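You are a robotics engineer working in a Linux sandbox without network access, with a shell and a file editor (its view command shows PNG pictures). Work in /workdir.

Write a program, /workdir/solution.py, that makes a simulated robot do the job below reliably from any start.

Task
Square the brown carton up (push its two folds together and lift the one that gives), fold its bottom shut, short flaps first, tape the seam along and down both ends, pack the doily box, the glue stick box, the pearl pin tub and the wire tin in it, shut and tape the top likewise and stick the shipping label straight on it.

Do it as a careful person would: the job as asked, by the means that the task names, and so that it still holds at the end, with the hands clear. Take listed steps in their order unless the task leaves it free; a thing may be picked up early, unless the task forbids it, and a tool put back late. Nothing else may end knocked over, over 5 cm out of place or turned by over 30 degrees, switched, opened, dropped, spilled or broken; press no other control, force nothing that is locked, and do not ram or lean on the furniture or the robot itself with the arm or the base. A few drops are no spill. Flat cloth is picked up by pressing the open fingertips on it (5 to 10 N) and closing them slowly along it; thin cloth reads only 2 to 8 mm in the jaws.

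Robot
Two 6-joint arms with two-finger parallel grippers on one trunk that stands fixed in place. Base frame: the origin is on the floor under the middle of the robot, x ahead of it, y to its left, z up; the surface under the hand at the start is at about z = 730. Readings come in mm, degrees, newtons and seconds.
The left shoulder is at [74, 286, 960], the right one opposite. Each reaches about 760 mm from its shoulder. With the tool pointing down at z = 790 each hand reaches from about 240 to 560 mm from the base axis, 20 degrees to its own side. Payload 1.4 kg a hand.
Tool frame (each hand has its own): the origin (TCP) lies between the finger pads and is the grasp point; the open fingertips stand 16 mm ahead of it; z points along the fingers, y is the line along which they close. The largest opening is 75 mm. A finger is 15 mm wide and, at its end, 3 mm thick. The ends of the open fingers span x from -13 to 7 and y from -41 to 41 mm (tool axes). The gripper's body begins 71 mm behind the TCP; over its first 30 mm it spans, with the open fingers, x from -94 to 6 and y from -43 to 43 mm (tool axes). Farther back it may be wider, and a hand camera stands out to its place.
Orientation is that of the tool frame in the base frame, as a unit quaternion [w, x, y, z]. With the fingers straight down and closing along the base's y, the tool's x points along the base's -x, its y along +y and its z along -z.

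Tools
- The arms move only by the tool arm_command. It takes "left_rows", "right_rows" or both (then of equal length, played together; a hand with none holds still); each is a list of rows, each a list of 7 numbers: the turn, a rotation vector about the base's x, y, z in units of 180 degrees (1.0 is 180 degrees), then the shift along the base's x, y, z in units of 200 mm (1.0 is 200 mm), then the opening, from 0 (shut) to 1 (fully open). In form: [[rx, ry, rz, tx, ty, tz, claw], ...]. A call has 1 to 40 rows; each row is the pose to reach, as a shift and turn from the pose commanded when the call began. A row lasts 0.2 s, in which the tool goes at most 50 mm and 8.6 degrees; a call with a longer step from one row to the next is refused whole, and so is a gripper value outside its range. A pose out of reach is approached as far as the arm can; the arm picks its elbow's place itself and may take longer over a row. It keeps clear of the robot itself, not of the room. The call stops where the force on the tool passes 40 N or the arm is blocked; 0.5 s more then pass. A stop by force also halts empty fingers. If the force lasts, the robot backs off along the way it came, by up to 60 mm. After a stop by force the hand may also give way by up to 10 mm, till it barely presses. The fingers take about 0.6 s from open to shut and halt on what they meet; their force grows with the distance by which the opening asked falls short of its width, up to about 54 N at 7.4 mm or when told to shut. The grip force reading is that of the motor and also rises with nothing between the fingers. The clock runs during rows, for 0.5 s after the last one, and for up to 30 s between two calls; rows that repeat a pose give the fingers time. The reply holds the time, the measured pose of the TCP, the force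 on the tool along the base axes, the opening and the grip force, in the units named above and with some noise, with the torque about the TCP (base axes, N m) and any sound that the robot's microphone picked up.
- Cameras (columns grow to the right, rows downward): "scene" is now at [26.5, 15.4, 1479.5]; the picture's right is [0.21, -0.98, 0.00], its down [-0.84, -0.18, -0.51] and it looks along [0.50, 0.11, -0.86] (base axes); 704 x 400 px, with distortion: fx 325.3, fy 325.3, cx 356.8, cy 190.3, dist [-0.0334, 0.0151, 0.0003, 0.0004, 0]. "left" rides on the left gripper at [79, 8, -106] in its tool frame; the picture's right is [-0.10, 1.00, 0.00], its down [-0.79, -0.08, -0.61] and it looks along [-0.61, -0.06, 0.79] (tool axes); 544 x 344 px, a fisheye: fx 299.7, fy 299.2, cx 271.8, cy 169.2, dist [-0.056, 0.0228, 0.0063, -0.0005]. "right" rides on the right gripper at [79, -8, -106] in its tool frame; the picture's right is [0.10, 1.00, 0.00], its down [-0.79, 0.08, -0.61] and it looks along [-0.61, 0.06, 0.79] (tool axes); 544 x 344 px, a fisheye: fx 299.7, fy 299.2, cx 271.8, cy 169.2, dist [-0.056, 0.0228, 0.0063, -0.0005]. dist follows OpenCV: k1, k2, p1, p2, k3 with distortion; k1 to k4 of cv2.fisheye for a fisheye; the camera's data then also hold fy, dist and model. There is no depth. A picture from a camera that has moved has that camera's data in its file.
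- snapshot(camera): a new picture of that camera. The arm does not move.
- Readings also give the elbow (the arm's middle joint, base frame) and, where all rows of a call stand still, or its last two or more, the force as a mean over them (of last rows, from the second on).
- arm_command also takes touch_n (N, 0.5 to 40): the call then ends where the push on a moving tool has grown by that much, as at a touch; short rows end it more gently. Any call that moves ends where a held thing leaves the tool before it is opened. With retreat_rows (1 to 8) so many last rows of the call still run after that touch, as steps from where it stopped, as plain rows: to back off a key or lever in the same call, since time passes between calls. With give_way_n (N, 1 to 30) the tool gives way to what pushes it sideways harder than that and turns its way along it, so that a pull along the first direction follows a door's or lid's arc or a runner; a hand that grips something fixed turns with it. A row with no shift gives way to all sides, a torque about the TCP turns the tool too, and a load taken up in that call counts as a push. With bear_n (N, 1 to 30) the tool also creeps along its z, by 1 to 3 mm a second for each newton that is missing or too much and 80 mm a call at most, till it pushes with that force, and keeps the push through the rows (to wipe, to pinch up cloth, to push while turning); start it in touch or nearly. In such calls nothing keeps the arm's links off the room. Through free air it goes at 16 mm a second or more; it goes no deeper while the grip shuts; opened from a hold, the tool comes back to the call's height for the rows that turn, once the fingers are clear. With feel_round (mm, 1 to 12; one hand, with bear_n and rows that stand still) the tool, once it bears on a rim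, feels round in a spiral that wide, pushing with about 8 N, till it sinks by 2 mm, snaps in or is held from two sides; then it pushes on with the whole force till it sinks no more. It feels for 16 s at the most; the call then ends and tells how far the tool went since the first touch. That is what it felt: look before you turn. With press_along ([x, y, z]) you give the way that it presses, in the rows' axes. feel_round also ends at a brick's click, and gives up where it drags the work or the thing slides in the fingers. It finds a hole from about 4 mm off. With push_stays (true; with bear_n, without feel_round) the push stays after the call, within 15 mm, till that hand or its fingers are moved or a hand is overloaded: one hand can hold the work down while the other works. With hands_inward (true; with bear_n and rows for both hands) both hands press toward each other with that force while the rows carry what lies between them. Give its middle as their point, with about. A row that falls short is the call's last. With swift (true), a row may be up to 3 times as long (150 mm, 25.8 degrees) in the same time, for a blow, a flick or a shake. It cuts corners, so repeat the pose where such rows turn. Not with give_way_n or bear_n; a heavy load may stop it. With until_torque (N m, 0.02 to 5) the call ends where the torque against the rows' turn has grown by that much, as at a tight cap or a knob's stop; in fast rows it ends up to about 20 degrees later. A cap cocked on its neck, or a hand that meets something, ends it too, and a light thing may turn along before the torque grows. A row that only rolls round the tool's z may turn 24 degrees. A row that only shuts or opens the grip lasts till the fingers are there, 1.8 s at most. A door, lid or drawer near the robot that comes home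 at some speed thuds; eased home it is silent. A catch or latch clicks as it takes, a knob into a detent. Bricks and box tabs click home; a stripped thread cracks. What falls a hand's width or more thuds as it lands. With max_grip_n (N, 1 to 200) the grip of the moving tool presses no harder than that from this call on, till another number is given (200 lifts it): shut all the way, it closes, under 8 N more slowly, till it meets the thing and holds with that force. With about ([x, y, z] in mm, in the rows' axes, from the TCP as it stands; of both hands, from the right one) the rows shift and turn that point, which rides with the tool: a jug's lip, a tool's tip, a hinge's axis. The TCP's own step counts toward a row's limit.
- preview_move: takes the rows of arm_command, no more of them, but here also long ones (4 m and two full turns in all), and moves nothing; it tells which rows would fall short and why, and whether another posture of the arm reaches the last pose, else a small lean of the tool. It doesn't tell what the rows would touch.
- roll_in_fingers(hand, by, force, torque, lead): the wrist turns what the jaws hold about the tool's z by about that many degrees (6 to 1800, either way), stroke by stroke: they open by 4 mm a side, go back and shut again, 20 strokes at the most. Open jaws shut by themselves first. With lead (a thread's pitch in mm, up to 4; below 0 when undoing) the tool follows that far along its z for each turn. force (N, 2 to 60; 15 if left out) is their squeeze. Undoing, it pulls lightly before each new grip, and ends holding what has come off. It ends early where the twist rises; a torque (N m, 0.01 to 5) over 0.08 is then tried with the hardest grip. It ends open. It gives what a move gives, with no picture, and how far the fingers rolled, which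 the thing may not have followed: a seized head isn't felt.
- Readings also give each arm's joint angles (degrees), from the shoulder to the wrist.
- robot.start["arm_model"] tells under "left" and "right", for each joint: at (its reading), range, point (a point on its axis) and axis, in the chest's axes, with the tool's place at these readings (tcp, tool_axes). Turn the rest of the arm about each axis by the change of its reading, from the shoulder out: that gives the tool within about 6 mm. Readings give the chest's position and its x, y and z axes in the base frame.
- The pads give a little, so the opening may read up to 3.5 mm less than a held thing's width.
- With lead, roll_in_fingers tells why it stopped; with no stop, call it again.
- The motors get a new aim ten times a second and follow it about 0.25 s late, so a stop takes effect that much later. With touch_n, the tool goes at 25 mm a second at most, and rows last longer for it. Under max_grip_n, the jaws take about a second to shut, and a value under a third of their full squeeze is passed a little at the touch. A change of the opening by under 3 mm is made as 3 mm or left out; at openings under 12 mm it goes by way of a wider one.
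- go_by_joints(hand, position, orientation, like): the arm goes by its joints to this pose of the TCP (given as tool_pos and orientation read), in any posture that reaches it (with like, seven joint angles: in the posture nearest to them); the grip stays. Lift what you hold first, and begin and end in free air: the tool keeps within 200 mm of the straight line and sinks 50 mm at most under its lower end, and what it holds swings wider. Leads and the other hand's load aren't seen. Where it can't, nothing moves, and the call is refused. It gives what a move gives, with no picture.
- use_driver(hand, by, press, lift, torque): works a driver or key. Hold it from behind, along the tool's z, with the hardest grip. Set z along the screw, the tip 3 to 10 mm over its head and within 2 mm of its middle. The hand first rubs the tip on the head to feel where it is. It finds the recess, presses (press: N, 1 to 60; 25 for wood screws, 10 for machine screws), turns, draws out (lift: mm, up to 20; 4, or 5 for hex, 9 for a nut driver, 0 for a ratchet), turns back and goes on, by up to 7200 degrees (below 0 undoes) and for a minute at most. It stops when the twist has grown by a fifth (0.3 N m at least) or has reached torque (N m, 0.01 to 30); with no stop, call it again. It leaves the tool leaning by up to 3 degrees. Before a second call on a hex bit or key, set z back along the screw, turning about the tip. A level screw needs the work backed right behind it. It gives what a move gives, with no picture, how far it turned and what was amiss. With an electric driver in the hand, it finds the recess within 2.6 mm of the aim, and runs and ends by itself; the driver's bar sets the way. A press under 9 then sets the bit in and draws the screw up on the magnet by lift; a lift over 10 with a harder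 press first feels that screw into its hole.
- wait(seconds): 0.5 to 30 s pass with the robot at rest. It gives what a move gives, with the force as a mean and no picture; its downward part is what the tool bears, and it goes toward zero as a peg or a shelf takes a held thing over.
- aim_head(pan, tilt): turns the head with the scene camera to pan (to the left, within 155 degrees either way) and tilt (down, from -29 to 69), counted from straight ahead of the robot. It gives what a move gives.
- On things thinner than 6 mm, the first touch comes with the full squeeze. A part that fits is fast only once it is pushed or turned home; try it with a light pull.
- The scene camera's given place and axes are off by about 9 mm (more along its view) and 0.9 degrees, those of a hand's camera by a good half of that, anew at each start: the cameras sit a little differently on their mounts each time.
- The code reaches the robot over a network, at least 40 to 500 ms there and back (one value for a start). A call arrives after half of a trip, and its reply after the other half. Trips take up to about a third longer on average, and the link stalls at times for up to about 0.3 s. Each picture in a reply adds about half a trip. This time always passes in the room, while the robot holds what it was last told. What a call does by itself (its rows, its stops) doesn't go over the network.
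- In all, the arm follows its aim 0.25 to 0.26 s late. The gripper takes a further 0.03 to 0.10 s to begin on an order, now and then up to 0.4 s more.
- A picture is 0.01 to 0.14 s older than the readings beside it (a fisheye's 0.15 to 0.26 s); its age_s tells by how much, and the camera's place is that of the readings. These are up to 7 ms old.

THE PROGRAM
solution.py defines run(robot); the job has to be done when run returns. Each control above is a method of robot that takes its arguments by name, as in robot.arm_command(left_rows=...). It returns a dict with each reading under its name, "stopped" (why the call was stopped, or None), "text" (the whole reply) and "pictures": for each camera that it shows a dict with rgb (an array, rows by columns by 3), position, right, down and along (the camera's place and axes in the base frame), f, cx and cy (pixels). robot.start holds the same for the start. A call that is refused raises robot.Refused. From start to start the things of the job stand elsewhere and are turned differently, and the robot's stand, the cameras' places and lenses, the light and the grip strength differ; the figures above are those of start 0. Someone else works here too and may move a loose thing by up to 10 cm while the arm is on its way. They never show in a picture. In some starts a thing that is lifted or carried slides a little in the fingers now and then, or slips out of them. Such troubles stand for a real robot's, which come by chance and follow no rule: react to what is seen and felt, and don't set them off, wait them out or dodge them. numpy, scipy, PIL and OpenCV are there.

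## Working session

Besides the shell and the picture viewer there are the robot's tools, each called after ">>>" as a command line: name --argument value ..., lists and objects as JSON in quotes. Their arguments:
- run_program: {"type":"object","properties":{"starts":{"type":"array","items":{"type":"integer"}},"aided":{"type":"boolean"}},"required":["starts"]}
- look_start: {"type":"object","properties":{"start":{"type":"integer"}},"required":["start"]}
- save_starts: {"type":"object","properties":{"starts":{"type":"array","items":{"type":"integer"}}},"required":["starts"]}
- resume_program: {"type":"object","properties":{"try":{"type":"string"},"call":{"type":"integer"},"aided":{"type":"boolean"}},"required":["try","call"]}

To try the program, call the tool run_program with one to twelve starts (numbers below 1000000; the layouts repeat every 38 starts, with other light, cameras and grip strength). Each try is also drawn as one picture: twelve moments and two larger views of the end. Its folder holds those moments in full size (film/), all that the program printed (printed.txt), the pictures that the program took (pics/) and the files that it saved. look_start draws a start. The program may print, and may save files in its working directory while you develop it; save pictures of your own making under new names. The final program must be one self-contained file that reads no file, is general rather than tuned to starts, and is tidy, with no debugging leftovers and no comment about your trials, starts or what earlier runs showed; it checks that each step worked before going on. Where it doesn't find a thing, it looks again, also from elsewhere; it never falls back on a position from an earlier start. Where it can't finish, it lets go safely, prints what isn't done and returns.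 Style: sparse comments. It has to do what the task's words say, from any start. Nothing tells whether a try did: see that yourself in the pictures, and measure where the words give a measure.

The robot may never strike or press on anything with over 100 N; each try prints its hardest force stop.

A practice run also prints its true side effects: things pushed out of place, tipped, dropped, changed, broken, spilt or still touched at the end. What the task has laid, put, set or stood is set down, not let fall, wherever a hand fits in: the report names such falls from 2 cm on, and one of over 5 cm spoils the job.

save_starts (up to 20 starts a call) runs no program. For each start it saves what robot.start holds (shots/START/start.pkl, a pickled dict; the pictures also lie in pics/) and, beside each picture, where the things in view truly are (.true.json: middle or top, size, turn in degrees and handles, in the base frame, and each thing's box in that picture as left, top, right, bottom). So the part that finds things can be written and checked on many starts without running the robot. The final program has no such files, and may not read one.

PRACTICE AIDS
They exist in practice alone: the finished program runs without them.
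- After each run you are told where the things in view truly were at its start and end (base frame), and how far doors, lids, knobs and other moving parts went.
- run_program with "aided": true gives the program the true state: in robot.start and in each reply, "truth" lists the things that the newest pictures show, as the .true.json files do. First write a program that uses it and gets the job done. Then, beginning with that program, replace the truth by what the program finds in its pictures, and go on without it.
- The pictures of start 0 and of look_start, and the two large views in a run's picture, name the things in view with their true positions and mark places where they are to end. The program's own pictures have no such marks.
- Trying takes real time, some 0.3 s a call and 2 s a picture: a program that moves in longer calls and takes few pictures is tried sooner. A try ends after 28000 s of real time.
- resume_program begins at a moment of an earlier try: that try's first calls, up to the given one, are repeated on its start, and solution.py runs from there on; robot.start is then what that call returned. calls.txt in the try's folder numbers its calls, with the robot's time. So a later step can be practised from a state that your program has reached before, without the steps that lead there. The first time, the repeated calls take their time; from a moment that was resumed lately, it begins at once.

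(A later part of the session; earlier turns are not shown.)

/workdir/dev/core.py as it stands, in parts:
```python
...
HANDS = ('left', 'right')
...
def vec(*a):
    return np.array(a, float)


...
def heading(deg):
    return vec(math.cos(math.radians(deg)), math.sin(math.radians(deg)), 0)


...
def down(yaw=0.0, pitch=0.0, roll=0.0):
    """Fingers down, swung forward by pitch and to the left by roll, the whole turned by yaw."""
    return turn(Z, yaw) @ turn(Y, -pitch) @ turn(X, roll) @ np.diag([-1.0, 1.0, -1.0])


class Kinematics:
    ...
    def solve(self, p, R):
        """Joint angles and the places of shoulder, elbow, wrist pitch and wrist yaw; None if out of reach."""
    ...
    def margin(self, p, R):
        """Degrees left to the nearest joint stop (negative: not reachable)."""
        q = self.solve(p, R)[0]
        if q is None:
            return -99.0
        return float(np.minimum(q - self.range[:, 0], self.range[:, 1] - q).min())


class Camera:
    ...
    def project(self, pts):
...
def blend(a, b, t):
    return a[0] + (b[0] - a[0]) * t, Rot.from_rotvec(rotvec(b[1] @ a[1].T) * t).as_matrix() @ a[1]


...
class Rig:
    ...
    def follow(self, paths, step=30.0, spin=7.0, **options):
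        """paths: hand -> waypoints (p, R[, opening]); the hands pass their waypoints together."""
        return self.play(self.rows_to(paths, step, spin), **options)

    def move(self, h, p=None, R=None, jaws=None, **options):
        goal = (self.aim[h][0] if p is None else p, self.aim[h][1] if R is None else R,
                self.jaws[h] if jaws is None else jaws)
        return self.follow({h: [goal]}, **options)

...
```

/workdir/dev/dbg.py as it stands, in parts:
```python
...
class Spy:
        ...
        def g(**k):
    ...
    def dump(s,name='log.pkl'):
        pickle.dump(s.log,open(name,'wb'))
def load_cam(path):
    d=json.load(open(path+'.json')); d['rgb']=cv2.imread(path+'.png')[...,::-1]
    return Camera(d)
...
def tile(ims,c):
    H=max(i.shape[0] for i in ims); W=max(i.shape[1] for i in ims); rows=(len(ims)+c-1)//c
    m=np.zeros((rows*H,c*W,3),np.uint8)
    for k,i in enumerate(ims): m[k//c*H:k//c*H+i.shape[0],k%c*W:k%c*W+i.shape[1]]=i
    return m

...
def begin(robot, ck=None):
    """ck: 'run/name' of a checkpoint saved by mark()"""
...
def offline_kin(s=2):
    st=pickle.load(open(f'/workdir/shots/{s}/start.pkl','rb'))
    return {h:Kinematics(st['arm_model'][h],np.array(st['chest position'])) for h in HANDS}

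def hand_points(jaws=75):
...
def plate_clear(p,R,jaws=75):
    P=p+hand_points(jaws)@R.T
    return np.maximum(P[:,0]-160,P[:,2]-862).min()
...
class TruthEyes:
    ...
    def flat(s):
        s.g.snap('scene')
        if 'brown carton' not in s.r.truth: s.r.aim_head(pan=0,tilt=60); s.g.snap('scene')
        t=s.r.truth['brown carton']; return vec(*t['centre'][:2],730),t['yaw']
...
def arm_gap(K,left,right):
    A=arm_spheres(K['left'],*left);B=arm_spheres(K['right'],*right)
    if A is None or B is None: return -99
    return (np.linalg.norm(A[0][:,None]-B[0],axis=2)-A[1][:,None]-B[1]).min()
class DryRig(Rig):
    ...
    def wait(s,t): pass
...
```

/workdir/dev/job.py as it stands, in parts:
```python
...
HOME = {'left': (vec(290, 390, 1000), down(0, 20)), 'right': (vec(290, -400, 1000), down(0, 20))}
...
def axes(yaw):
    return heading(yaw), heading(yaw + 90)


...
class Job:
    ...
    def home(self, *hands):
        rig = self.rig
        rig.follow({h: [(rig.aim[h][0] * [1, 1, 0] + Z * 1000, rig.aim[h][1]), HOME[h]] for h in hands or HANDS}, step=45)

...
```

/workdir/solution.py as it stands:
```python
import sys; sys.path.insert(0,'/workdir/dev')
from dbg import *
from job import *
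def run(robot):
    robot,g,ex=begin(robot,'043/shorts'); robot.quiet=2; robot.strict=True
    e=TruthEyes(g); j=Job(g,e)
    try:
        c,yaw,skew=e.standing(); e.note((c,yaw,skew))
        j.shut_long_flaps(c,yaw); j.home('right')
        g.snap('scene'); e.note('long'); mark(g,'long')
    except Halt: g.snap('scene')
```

View /workdir/tmp/a.png

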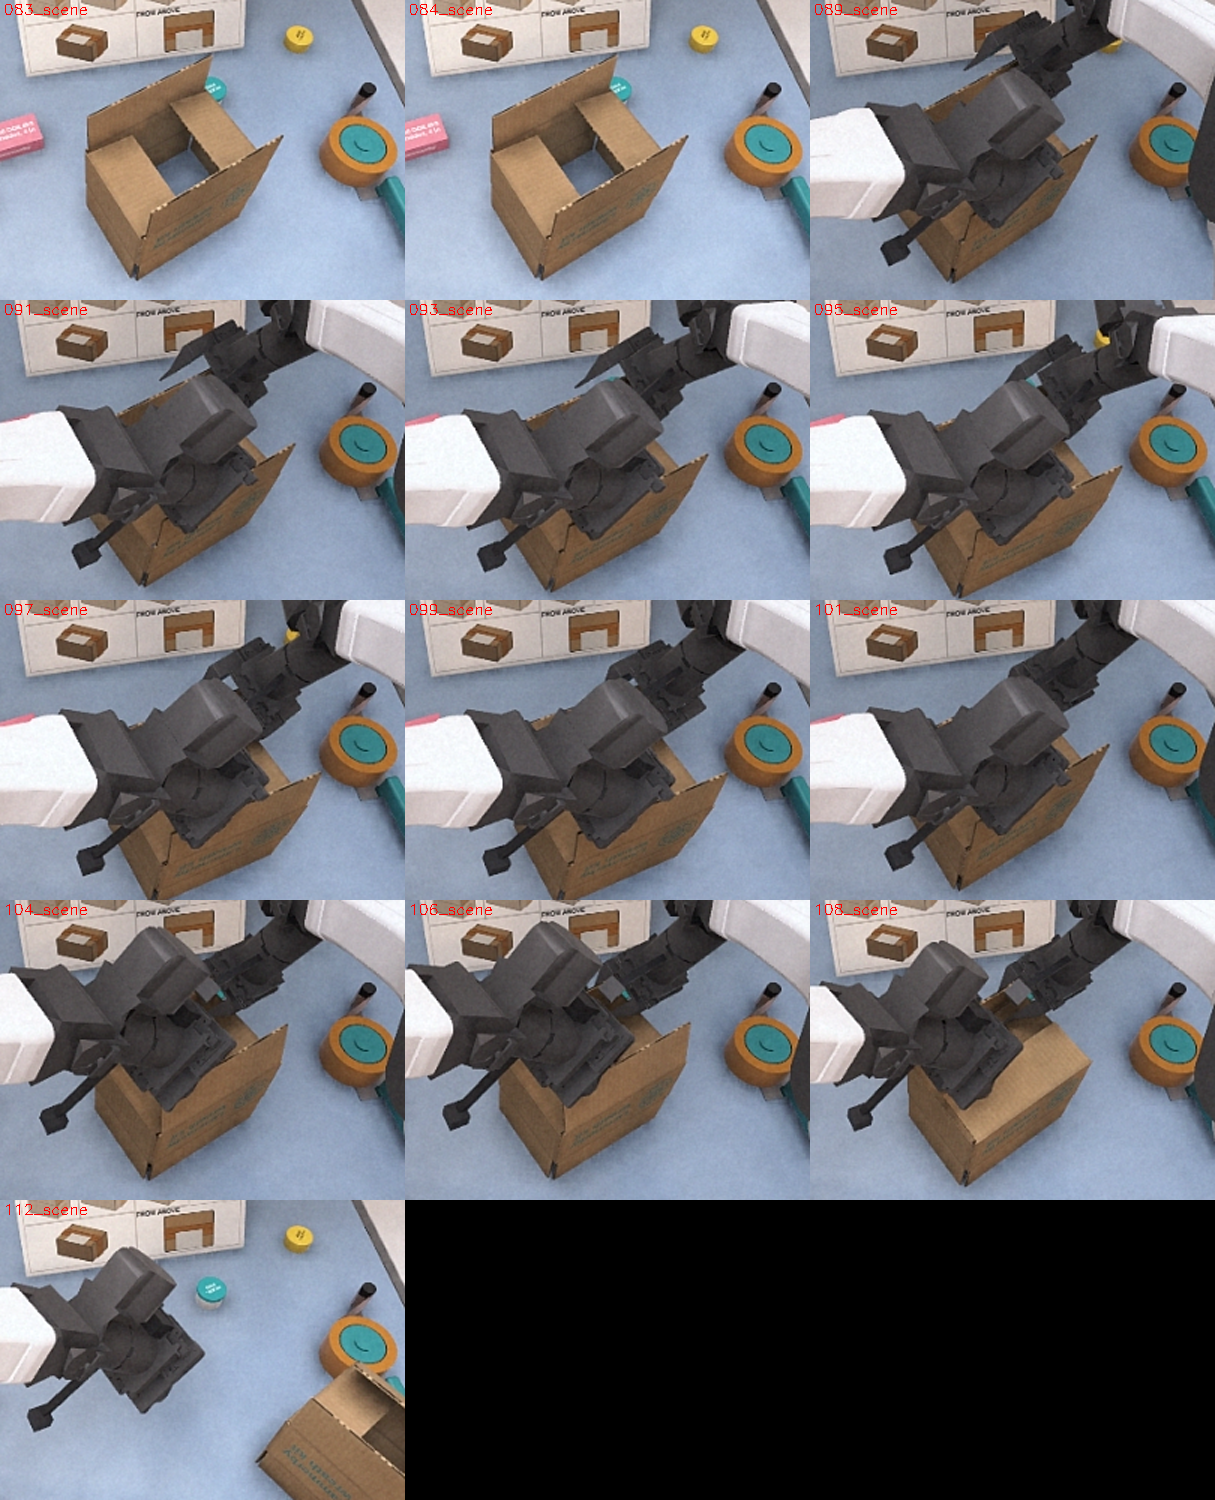

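```bash
cd /workdir; ls runs/045_start2 runs/045_start2/film; tail -30 runs/045_start2/calls.txt | cut -c1-330 | head -12; cat dev/overlay.py; python3 dev/montage.py 045 089_scene 093_scene -s 4 -c 2 -r 320,100,480,260
```

```text
runs/045_start2:
calls.txt
ck_long.pkl
film
film.png
pics
printed.txt
solution.py

runs/045_start2/film:
00_102s.png
01_103s.png
02_109s.png
03_110s.png
04_112s.png
05_115s.png
06_116s.png
07_122s.png
08_126s.png
09_128s.png
10_135s.png
11_135s.png
61 102.5 s arm_command
62 102.6 s snapshot
63 102.8 s snapshot
64 107.5 s arm_command
65 109.0 s arm_command
66 110.0 s arm_command
67 110.2 s snapshot
68 111.5 s arm_command
69 111.6 s snapshot
70 113.1 s arm_command
71 113.3 s snapshot
72 114.8 s arm_command
import sys; sys.path.insert(0,'/workdir/dev')
from dbg import *
S=1.0
im=np.full((900,1300,3),255,np.uint8)
P=lambda p:(int((650-p[1])*S),int((900-p[0])*S))
for x in range(0,900,100): cv2.line(im,P((x,650)),P((x,-650)),(220,220,220),1); cv2.putText(im,str(x),P((x,650)),0,0.4,(0,0,0))
for y in range(-600,700,100): cv2.line(im,P((0,y)),P((900,y)),(220,220,220),1); cv2.putText(im,str(y),P((10,y)),0,0.4,(0,0,0))
def rect(c,yaw,a0,a1,b0,b1,col):
    u=heading(yaw); v=np.cross(Z,u)
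    cv2.polylines(im,[np.array([P(c+u*a+v*b) for a,b in((a0,b0),(a1,b0),(a1,b1),(a0,b1))])],True,col,1,cv2.LINE_AA)
for s in range(38):
    T={}
    for c in('scene','left','right'):
        for t in json.load(open(f'shots/{s}/pics/000_{c}.true.json'))['things']: T[t['name']]=t
    row=f'{s:2d}'
    for n,col in (('brown carton',(60,120,160)),('doily box',(180,100,255)),('glue stick box',(160,0,120)),('pearl pin tub',(160,160,0)),('wire tin',(0,200,220)),('shipping label',(0,0,0)),('teal tape gun',(0,160,0))):
        if n not in T: row+=' -'*6; continue
        t=T[n]; c=np.array(t['centre']); a,b=t['size'][:2]
        row+=f" |{c[0]:4.0f},{c[1]:4.0f}"+(f",{t['yaw']:4.0f}" if 'tub' not in n and 'tin' not in n else '')
        if n=='brown carton': rect(c,t['yaw'],-100,240,-113,113,col)
        elif 'tub' in n or 'tin' in n: cv2.circle(im,P(c),26,col,1)
        else: rect(c,t['yaw'],-a/2,a/2,-b/2,b/2,col)
    print(row)
cv2.imwrite('tmp/a.png',im)
/workdir/runs/045_start2 2 (640, 1280, 3)
```

View /workdir/tmp/a.png

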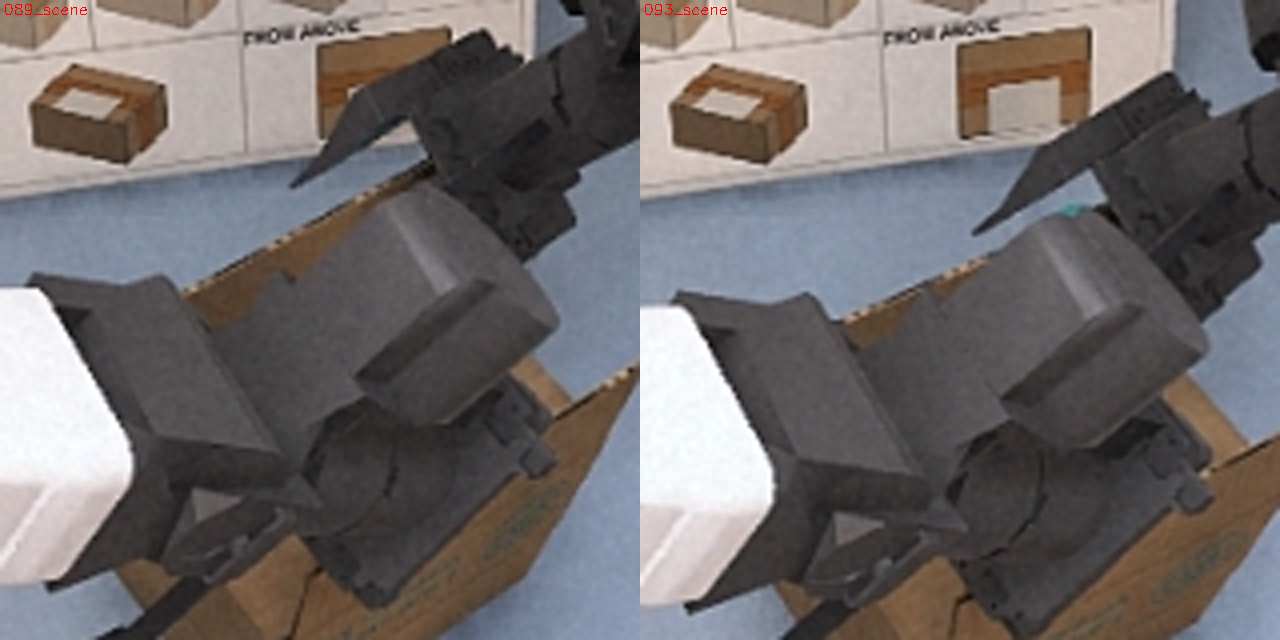

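View /workdir/runs/045_start2/film.png

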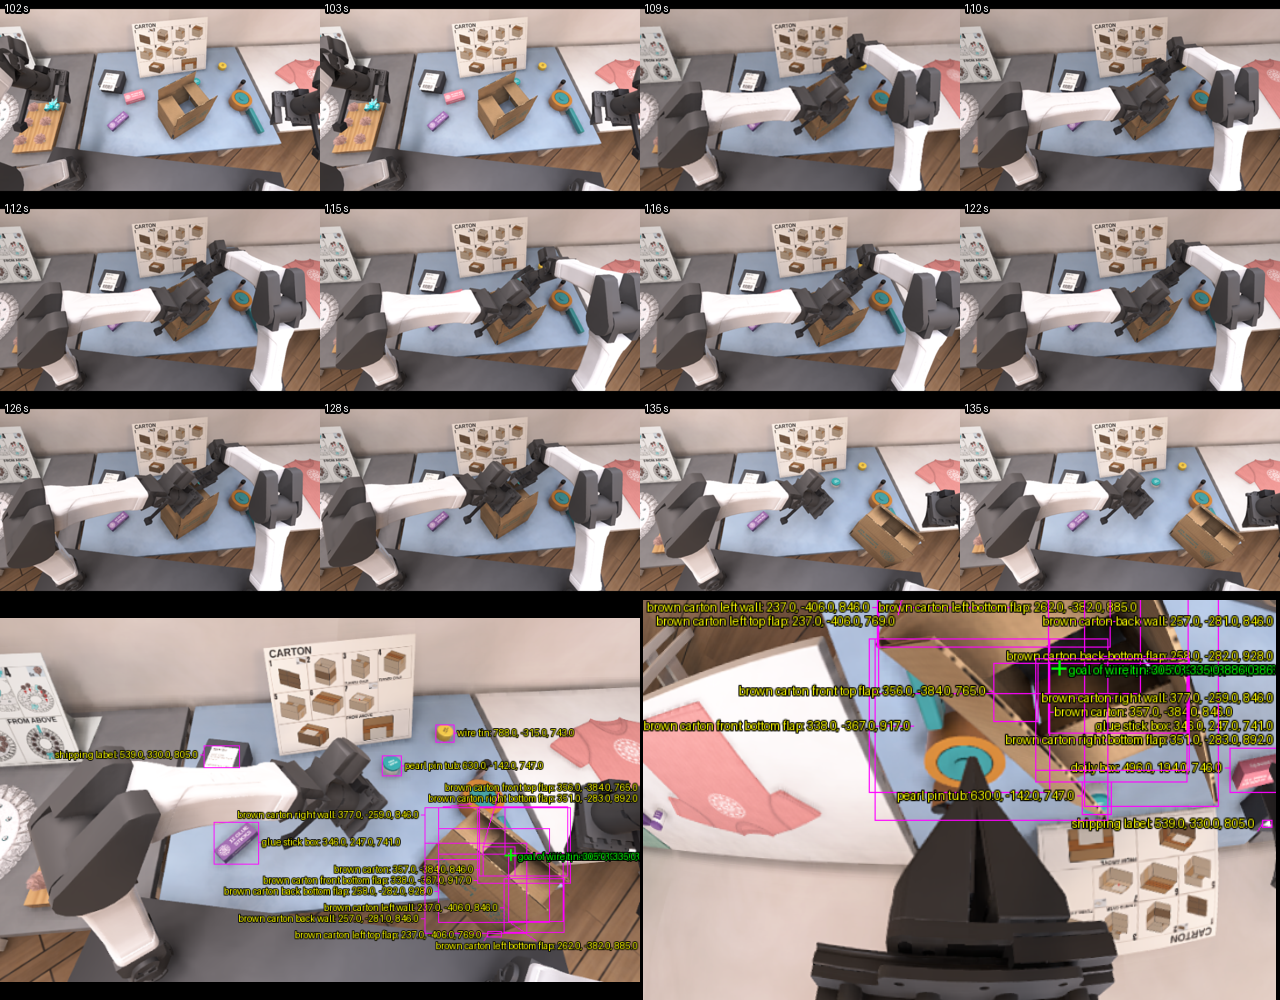

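```bash
cd /workdir; cat > dev/truecam.py <<'E'
from dbg import *
from scipy.optimize import least_squares
def corners(t):
    a,b,c=np.array(t['size'])/2; u,v=heading(t['yaw']),heading(t['yaw']+90)
    return np.array([np.array(t['centre'])+i*a*u+j*b*v+k*c*Z for i in(-1,1) for j in(-1,1) for k in(-1,1)])
def usable(things,shape):
    o=[]
    for t in things:
        if 'box' in t and len(t.get('size',[]))==3 and 'centre' in t and t.get('tilt',0)==0: o.append(t)
    return o
def true_pose(cam,things,verbose=False):
    H,W=cam.rgb.shape[:2]; T=usable(things,None); p0,R0=cam.p.copy(),cam.R.copy()
    def res(x):
        cam.p=p0+x[:3]; cam.R=Rot.from_rotvec(np.radians(x[3:])).as_matrix()@R0
        r=[]
        for t in T:
            px=cam.project(corners(t)); b=np.r_[px.min(0),px.max(0)]; g=np.array(t['box'],float)
            ok=np.array([g[0]>1,g[1]>1,g[2]<W-2,g[3]<H-2])
            r+=list((b-g)*ok)
        return np.r_[r,x[:3]/50]
    s=least_squares(res,np.zeros(6),loss='soft_l1',f_scale=0.7)
    r=res(s.x)[:-3].reshape(-1,4)
    if verbose:
        for t,e in zip(T,r): print('   ',t['name'],t['box'],e)
    out=cam.p.copy(),cam.R.copy(); cam.p,cam.R=p0,R0
    return out,s.x,np.median(np.abs(r[r!=0])) if (r!=0).any() else 9,int((r!=0).sum())
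if __name__=='__main__':
    for s in (0,2,5):
        for c in('scene','left','right'):
            f=f'/workdir/shots/{s}/pics/000_{c}'
            print(s,c,true_pose(load_cam(f),json.load(open(f+'.true.json'))['things'],s==0)[1:])
E
cd dev; python3 truecam.py
```

```text
    doily box [302, 241, 348, 288] [ 1.2 -0.4 -0.5  4.3]
    glue stick box [252, 227, 274, 273] [ 2.6 -1.6  2.9  0.3]
    pearl pin tub [493, 158, 516, 179] [-5.3 -3.2 -0.3  3.8]
    wire tin [516, 147, 538, 167] [-2.9 -1.8  0.4 -0.2]
    shipping label [292, 128, 333, 163] [-0.3 -8.  -0.2  0.1]
    teal tape gun [549, 163, 641, 287] [-22.9   1.1   1.3   8.8]
0 scene (array([82.6, 24.3, 52.7, -2.6,  7.7, -0.1]), np.float64(1.474231395235634), 24)
    brown carton [137, 29, 263, 100] [-29.    3.2  -0.1  49.6]
    doily box [287, -37, 393, 62] [ 2.8  0.  -0.2 -0.6]
    glue stick box [418, -21, 474, 75] [ 7.2  0.  -1.2 -2.4]
    pearl pin tub [102, 216, 132, 249] [-0.6 -0.1  3.4 -0.2]
    wire tin [91, 234, 118, 260] [-1.3  0.6  3.6 -1.2]
    shipping label [417, 195, 432, 207] [-46.1  -0.4   0.   39.4]
    teal tape gun [-30, 122, 69, 253] [-0.  -7.3 21.   0.4]
0 left (array([-17. , -11.5,  -9.5,   1.6,  -1.3,   2.3]), np.float64(1.2708826975932652), 25)
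    doily box [567, 75, 604, 142] [-6.1  8.7 -0.  -0.4]
    glue stick box [594, 124, 604, 150] [  0.3 -20.5   0.    0.6]
    wire tin [322, 232, 345, 256] [ 0.2  0.4  0.6 -0.4]
    shipping label [532, 213, 573, 248] [-0.2  4.5 -0.  -0.3]
    teal tape gun [224, 89, 328, 251] [-24.5  -0.3   8.1  -0.1]
0 right (array([-61.2,  47.2,  46.2,  -5.8,  -2.1,  -4.7]), np.float64(0.44730676248087775), 17)
2 scene (array([102.4,  22.2,  87.6,  -3.5,   7.7,   0.9]), np.float64(2.496074980325929), 52)
2 left (array([ 0.9, 14.3, 14. ,  0.7, -1.3,  1.3]), np.float64(2.433996366687367), 52)
2 right (array([-6.1,  2. , 42.8, -1.5,  4.1, -0.6]), np.float64(1.3766463092928802), 21)
5 scene (array([68.5, -6.8, 75.1, -0.5,  6.7, -0.9]), np.float64(1.177976453414452), 28)
5 left (array([ -5.9,  -4. , -10.7,   1.8,  -3.3,  -0.2]), np.float64(1.0913516860795767), 29)
5 right (array([  2.3, -27.6,  57.8,   0.6,   5.4,   2.4]), np.float64(1.6619228566552948), 16)
```

```bash
cd /workdir; cat > tmp/c1.py <<'E'
import sys; sys.path.insert(0,'/workdir/dev')
from dbg import *
from job import *
def postures(K,h,c,yaw,n,seed):
    rng=np.random.default_rng(seed); s=1 if h=='left' else -1
    cam=load_cam(f'/workdir/shots/2/pics/000_{h}')
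    Rc=Rot.from_matrix(np.column_stack([[-0.10*s,1,0],[-0.79,-0.08*s,-0.61],[-0.61,-0.06*s,0.79]])).as_matrix()
    u,v=axes(yaw); pts=np.array([c+u*a+v*b for a in np.linspace(-100,240,6) for b in(-116,116)])
    out=[]; prev=HOME[h]
    while len(out)<n:
        p=vec(rng.uniform(270,500),rng.uniform(-220,160)+s*50,rng.uniform(840,990))
        R=down(rng.uniform(-80,80),rng.uniform(-25,45),rng.uniform(-40,40))
        cam.p=p+R@vec(79,8*s,-106); cam.R=R@Rc
        px=cam.project(pts); ok=(px[:,0]>5)&(px[:,0]<539)&(px[:,1]>5)&(px[:,1]<290)
        if ok.mean()<0.8: continue
        path=[blend(prev,(p,R),t) for t in np.linspace(0,1,10)]
        if min(K[h].margin(*w) for w in path)<8 or min(plate_clear(*w) for w in path)<30: continue
        if min((w[0]+hand_points()@w[1].T)[:,2].min() for w in path)<810: continue
        o='right' if h=='left' else 'left'
        if min(arm_gap(K,*[{h:(*w,75),o:(*HOME[o],75)}[k] for k in HANDS]) for w in path)<30: continue
        out.append((p,R)); prev=(p,R)
    return out
if __name__=='__main__':
    K=offline_kin(2)
    for h in HANDS:
        Q=np.array([K[h].solve(*w)[0] for w in postures(K,h,vec(386,0,730),-88,22,1)]); print(Q.min(0),Q.max(0))
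E
time python3 tmp/c1.py
cat > solution.py <<'E'
import sys; sys.path.insert(0,'/workdir/dev'); sys.path.insert(0,'/workdir/tmp')
from dbg import *
from job import *
from c1 import postures
def run(robot):
    robot,g,ex=begin(robot); robot.quiet=2
    e=TruthEyes(g); j=Job(g,e); D=[]
    j.home(); c,yaw=e.flat()
    def keep(cam):
        r=robot.snapshot(camera=cam); D.append(dict(cam=cam,pic=r['pictures'][cam],state={a:b for a,b in g.state.items() if a not in('pictures','text')},snap={a:b for a,b in r.items() if a not in('pictures','text')},aim=dict(g.aim)))
    for pan,tilt in((0,60),(-25,55),(20,66),(-10,45)):
        g.state=robot.aim_head(pan=pan,tilt=tilt); keep('scene')
    for h in HANDS:
        for p,R in postures(g.kin,h,c,yaw,22,1):
            g.move(h,p,R,step=45,spin=8); g.wait(0.5); keep(h)
        g.follow({h:[HOME[h]]})
    pickle.dump(dict(D=D,truth=robot.truth,start={a:b for a,b in robot.start.items() if a!='pictures'}),open('cal.pkl','wb'))
E
```

```text
[  8.2  -8.6  56.9   9.9  40.2 -56.5] [ 63.7  46.1 135.9  75.6 115.9  90.9]
[  0.2 -20.1  77.3   6.5  49.8 -65.8] [ 55.5  40.2 156.2  79.7 128.3 108.6]
real	0m0.818s
user	0m0.974s
sys	0m0.028s
```

>>> run_program --starts '[2,40,78]' --aided true

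```text
start 2: the program ran to its end; ended at 172 s after 144 calls; force stops 0; side effects: none; picture: runs/046_start2/film.png
truly, at the start (base frame, mm): brown carton middle [386.0, 0.0, 732.0], turned -88.0 degrees; doily box middle [496.0, 194.0, 746.0], turned -64.0 degrees; brown carton inside top [347.0, -1.0, 803.0], turned -88.0 degrees; glue stick box middle [346.0, 247.0, 741.0], turned -36.0 degrees; pearl pin tub middle [630.0, -142.0, 747.0], turned 127.0 degrees; wire tin middle [788.0, -315.0, 743.0], turned 159.0 degrees; shipping label middle [539.0, 330.0, 805.0], turned -91.0 degrees; doily ruffle middle [202.0, 558.0, 769.0], turned -16.0 degrees; doily ruffle middle [285.0, 574.0, 769.0], turned 31.0 degrees; doily ruffle middle [186.0, 643.0, 769.0], turned -157.0 degrees; doily ruffle middle [268.0, 659.0, 769.0], turned -110.0 degrees; ribbon bow middle [390.0, 595.0, 762.0], turned 101.0 degrees; teal tape gun middle [497.0, -400.0, 759.0], turned 16.0 degrees; pick board middle [277.0, 617.0, 743.0], turned -79.0 degrees; doily ruffle middle [351.0, 675.0, 769.0], turned -63.0 degrees; brown carton right bottom flap middle [315.0, -173.0, 734.0], turned to -0.0 degrees (shut 90.0, open 0.0)
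truly, at the end (base frame, mm): doily box middle [496.0, 194.0, 746.0], turned -64.0 degrees; brown carton inside top [347.0, -1.0, 803.0], turned -88.0 degrees; glue stick box middle [346.0, 247.0, 741.0], turned -36.0 degrees; pearl pin tub middle [630.0, -142.0, 747.0], turned 127.0 degrees; wire tin middle [788.0, -315.0, 743.0], turned 159.0 degrees; shipping label middle [539.0, 330.0, 805.0], turned -91.0 degrees; ribbon bow middle [390.0, 595.0, 762.0], turned 101.0 degrees; teal tape gun middle [497.0, -400.0, 759.0], turned 16.0 degrees; pick board middle [277.0, 617.0, 743.0], turned -79.0 degrees; brown carton right bottom flap middle [315.0, -173.0, 734.0], turned to -0.0 degrees (shut 90.0, open 0.0); brown carton back bottom flap middle [310.0, -143.0, 741.0], turned to 0.0 degrees (shut 90.0, open 0.0); brown carton right wall middle [392.0, -170.0, 734.0], turned to 2.0 degrees (shut 90.0, open 0.0); label feeder middle [565.0, 330.0, 767.0], turned -91.0 degrees; brown carton back wall middle [391.0, -140.0, 741.0], turned to 178.0 degrees (shut 90.0, open 0.0); brown carton back top flap middle [472.0, -137.0, 741.0], turned to 0.0 degrees (shut 90.0, open 0.0)
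truly, parts that move: brown carton right bottom flap turns from 90 (shut) to 0 (open) degrees: -0 at the start, -0 to -0 on the way, -0 at the end; brown carton back bottom flap turns from 90 (shut) to 0 (open) degrees: 0 at the start, 0 to 0 on the way, 0 at the end; brown carton left wall turns from 90 (shut) to 0 (open) degrees: 2 at the start, 2 to 2 on the way, 2 at the end; brown carton left bottom flap turns from 90 (shut) to 0 (open) degrees: 0 at the start, 0 to 0 on the way, 0 at the end; brown carton front bottom flap turns from 90 (shut) to 0 (open) degrees: 0 at the start, 0 to 0 on the way, 0 at the end; brown carton left top flap turns from 90 (shut) to 0 (open) degrees: 0 at the start, 0 to 0 on the way, 0 at the end; brown carton front top flap turns from 90 (shut) to 0 (open) degrees: 0 at the start, 0 to 0 on the way, 0 at the end; brown carton back wall turns from 90 (shut) to 0 (open) degrees: 178 at the start, 178 to 178 on the way, 178 at the end

start 40: the program ran to its end; ended at 203 s after 144 calls; force stops 0; side effects: none; picture: runs/046_start40/film.png
truly, at the start (base frame, mm): brown carton middle [386.0, 0.0, 732.0], turned -88.0 degrees; doily box middle [496.0, 194.0, 746.0], turned -64.0 degrees; brown carton inside top [347.0, -1.0, 803.0], turned -88.0 degrees; glue stick box middle [346.0, 247.0, 741.0], turned -36.0 degrees; pearl pin tub middle [630.0, -142.0, 747.0], turned 127.0 degrees; wire tin middle [788.0, -315.0, 743.0], turned 159.0 degrees; shipping label middle [539.0, 330.0, 805.0], turned -91.0 degrees; doily ruffle middle [202.0, 558.0, 769.0], turned -16.0 degrees; doily ruffle middle [285.0, 574.0, 769.0], turned 31.0 degrees; teal tape gun middle [497.0, -400.0, 759.0], turned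 16.0 degrees; doily ruffle middle [186.0, 643.0, 769.0], turned -157.0 degrees; doily ruffle middle [268.0, 659.0, 769.0], turned -110.0 degrees; ribbon bow middle [390.0, 595.0, 762.0], turned 101.0 degrees; pick board middle [277.0, 617.0, 743.0], turned -79.0 degrees; doily ruffle middle [351.0, 675.0, 769.0], turned -63.0 degrees; brown carton right bottom flap middle [315.0, -173.0, 734.0], turned to -0.0 degrees (shut 90.0, open 0.0)
truly, at the end (base frame, mm): doily box middle [496.0, 194.0, 746.0], turned -64.0 degrees; brown carton inside top [347.0, -1.0, 803.0], turned -88.0 degrees; glue stick box middle [346.0, 247.0, 741.0], turned -36.0 degrees; pearl pin tub middle [630.0, -142.0, 747.0], turned 127.0 degrees; wire tin middle [788.0, -315.0, 743.0], turned 159.0 degrees; shipping label middle [539.0, 330.0, 805.0], turned -91.0 degrees; ribbon bow middle [390.0, 595.0, 762.0], turned 101.0 degrees; teal tape gun middle [497.0, -400.0, 759.0], turned 16.0 degrees; pick board middle [277.0, 617.0, 743.0], turned -79.0 degrees; brown carton right bottom flap middle [315.0, -173.0, 734.0], turned to -0.0 degrees (shut 90.0, open 0.0); doily ruffle middle [351.0, 675.0, 769.0], turned -63.0 degrees; brown carton back bottom flap middle [310.0, -143.0, 741.0], turned to 0.0 degrees (shut 90.0, open 0.0); brown carton right wall middle [392.0, -170.0, 734.0], turned to 2.0 degrees (shut 90.0, open 0.0); label feeder middle [565.0, 330.0, 767.0], turned -91.0 degrees; brown carton back wall middle [391.0, -140.0, 741.0], turned to 178.0 degrees (shut 90.0, open 0.0); brown carton back top flap middle [472.0, -137.0, 741.0], turned to 0.0 degrees (shut 90.0, open 0.0)
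truly, parts that move: brown carton right bottom flap turns from 90 (shut) to 0 (open) degrees: -0 at the start, -0 to -0 on the way, -0 at the end; brown carton left wall turns from 90 (shut) to 0 (open) degrees: 2 at the start, 2 to 2 on the way, 2 at the end; brown carton left bottom flap turns from 90 (shut) to 0 (open) degrees: 0 at the start, 0 to 0 on the way, 0 at the end; brown carton front bottom flap turns from 90 (shut) to 0 (open) degrees: 0 at the start, 0 to 0 on the way, 0 at the end; brown carton left top flap turns from 90 (shut) to 0 (open) degrees: 0 at the start, 0 to 0 on the way, 0 at the end; brown carton front top flap turns from 90 (shut) to 0 (open) degrees: 0 at the start, 0 to 0 on the way, 0 at the end; brown carton back wall turns from 90 (shut) to 0 (open) degrees: 178 at the start, 178 to 178 on the way, 178 at the end; brown carton back bottom flap turns from 90 (shut) to 0 (open) degrees: 0 at the start, 0 to 0 on the way, 0 at the end

start 78: the program ran to its end; ended at 164 s after 144 calls; force stops 0; side effects: none; picture: runs/046_start78/film.png
truly, at the start (base frame, mm): brown carton middle [386.0, 0.0, 732.0], turned -88.0 degrees; doily box middle [496.0, 194.0, 746.0], turned -64.0 degrees; brown carton inside top [347.0, -1.0, 803.0], turned -88.0 degrees; glue stick box middle [346.0, 247.0, 741.0], turned -36.0 degrees; pearl pin tub middle [630.0, -142.0, 747.0], turned 127.0 degrees; wire tin middle [788.0, -315.0, 743.0], turned 159.0 degrees; shipping label middle [539.0, 330.0, 805.0], turned -91.0 degrees; doily ruffle middle [285.0, 574.0, 769.0], turned 31.0 degrees; ribbon bow middle [390.0, 595.0, 762.0], turned 101.0 degrees; doily ruffle middle [202.0, 558.0, 769.0], turned -16.0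 degrees; doily ruffle middle [268.0, 659.0, 769.0], turned -110.0 degrees; doily ruffle middle [351.0, 675.0, 769.0], turned -63.0 degrees; pick board middle [277.0, 617.0, 743.0], turned -79.0 degrees; doily ruffle middle [186.0, 643.0, 769.0], turned -157.0 degrees; teal tape gun middle [497.0, -400.0, 759.0], turned 16.0 degrees; label feeder middle [565.0, 330.0, 767.0], turned -91.0 degrees
truly, at the end (base frame, mm): doily box middle [496.0, 194.0, 746.0], turned -64.0 degrees; brown carton inside top [347.0, -1.0, 803.0], turned -88.0 degrees; glue stick box middle [346.0, 247.0, 741.0], turned -36.0 degrees; pearl pin tub middle [630.0, -142.0, 747.0], turned 127.0 degrees; wire tin middle [788.0, -315.0, 743.0], turned 159.0 degrees; shipping label middle [539.0, 330.0, 805.0], turned -91.0 degrees; ribbon bow middle [390.0, 595.0, 762.0], turned 101.0 degrees; teal tape gun middle [497.0, -400.0, 759.0], turned 16.0 degrees; pick board middle [277.0, 617.0, 743.0], turned -79.0 degrees; brown carton right bottom flap middle [315.0, -173.0, 734.0], turned to -0.0 degrees (shut 90.0, open 0.0); brown carton back bottom flap middle [310.0, -143.0, 741.0], turned to 0.0 degrees (shut 90.0, open 0.0); brown carton right wall middle [392.0, -170.0, 734.0], turned to 2.0 degrees (shut 90.0, open 0.0); label feeder middle [565.0, 330.0, 767.0], turned -91.0 degrees; brown carton back wall middle [391.0, -140.0, 741.0], turned to 178.0 degrees (shut 90.0, open 0.0); brown carton back top flap middle [472.0, -137.0, 741.0], turned to 0.0 degrees (shut 90.0, open 0.0)
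truly, parts that move: brown carton right bottom flap turns from 90 (shut) to 0 (open) degrees: -0 at the start, -0 to -0 on the way, -0 at the end; brown carton left bottom flap turns from 90 (shut) to 0 (open) degrees: 0 at the start, 0 to 0 on the way, 0 at the end; brown carton left wall turns from 90 (shut) to 0 (open) degrees: 2 at the start, 2 to 2 on the way, 2 at the end; brown carton front bottom flap turns from 90 (shut) to 0 (open) degrees: 0 at the start, 0 to 0 on the way, 0 at the end; brown carton left top flap turns from 90 (shut) to 0 (open) degrees: 0 at the start, 0 to 0 on the way, 0 at the end; brown carton front top flap turns from 90 (shut) to 0 (open) degrees: 0 at the start, 0 to 0 on the way, 0 at the end; brown carton back wall turns from 90 (shut) to 0 (open) degrees: 178 at the start, 178 to 178 on the way, 178 at the end; brown carton back bottom flap turns from 90 (shut) to 0 (open) degrees: 0 at the start, 0 to 0 on the way, 0 at the end
```

```bash
cd /workdir; python3 - <<'E'
import sys; sys.path.insert(0,'dev')
from dbg import *
ims=[]
for s in (2,40,78):
    d=pickle.load(open(f'runs/046_start{s}/cal.pkl','rb'))
    for k in (0,6,30): ims.append(cv2.resize(np.asarray(d['D'][k]['pic']['rgb'])[...,::-1],(544,344)))
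cv2.imwrite('tmp/a.png',tile(ims,3))
for n,t in d['truth'].items():
    if 'carton' in n: print({a:b for a,b in t.items() if a not in('box','moves','shut_open','handles')})
print(d['D'][6]['snap'].keys()); print({a:b for a,b in d['D'][6]['pic'].items() if a!='rgb'})
E
```

```text
{'name': 'brown carton', 'centre': [386.0, 0.0, 732.0], 'size': [200.0, 91.0, 4.0], 'yaw': -88.0, 'tilt': 0, 'foot_top_z': [730.0, 733.0]}
{'name': 'brown carton inside', 'top': [347.0, -1.0, 803.0], 'size': [188.0, 128.0], 'yaw': -88.0}
{'name': 'brown carton right bottom flap', 'centre': [315.0, -173.0, 734.0], 'axis': [-0.03, 1.0, -0.03], 'pivot': [350.0, -171.0, 734.0], 'now': -0.0}
{'name': 'brown carton left bottom flap', 'centre': [308.0, 27.0, 738.0], 'axis': [0.03, -1.0, 0.03], 'pivot': [343.0, 29.0, 738.0], 'now': 0.0}
{'name': 'brown carton left wall', 'centre': [385.0, 30.0, 738.0], 'axis': [-1.0, -0.03, 0.0], 'pivot': [388.0, -40.0, 739.0], 'now': 2.0}
{'name': 'brown carton front bottom flap', 'centre': [305.0, -3.0, 732.0], 'axis': [-0.03, 1.0, 0.0], 'pivot': [341.0, -2.0, 732.0], 'now': 0.0}
{'name': 'brown carton left top flap', 'centre': [463.0, 33.0, 738.0], 'axis': [-0.03, 1.0, -0.03], 'pivot': [427.0, 31.0, 738.0], 'now': 0.0}
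{'name': 'brown carton front top flap', 'centre': [467.0, 3.0, 732.0], 'axis': [0.03, -1.0, 0.0], 'pivot': [432.0, 1.0, 732.0], 'now': 0.0}
{'name': 'brown carton back wall', 'centre': [391.0, -140.0, 741.0], 'axis': [-1.0, -0.03, 0.0], 'pivot': [395.0, -240.0, 739.0], 'now': 178.0}
{'name': 'brown carton back bottom flap', 'centre': [310.0, -143.0, 741.0], 'axis': [0.03, -1.0, 0.0], 'pivot': [345.0, -142.0, 741.0], 'now': 0.0}
{'name': 'brown carton back top flap', 'centre': [472.0, -137.0, 741.0], 'axis': [-0.03, 1.0, 0.0], 'pivot': [437.0, -138.0, 741.0], 'now': 0.0}
{'name': 'brown carton right wall', 'centre': [392.0, -170.0, 734.0], 'axis': [-1.0, -0.03, 0.0], 'pivot': [390.0, -100.0, 733.0], 'now': 2.0}
{'name': 'brown carton right top flap', 'centre': [469.0, -167.0, 734.0], 'axis': [0.03, -1.0, 0.03], 'pivot': [434.0, -169.0, 734.0], 'now': -0.0}
dict_keys(['stopped', 'taken', 'truth'])
{'position': array([ 328.3,  208.4, 1044.7]), 'right': array([ 0.5,  0.9, -0.2]), 'down': array([ 0.7, -0.2,  0.7]), 'along': array([ 0.6, -0.4, -0.7]), 'f': 299.7, 'cx': 271.8, 'cy': 169.2, 'fy': 299.2, 'dist': array([-0.1,  0. ,  0. , -0. ]), 'model': 'fisheye', 'age_s': 0.214}
```

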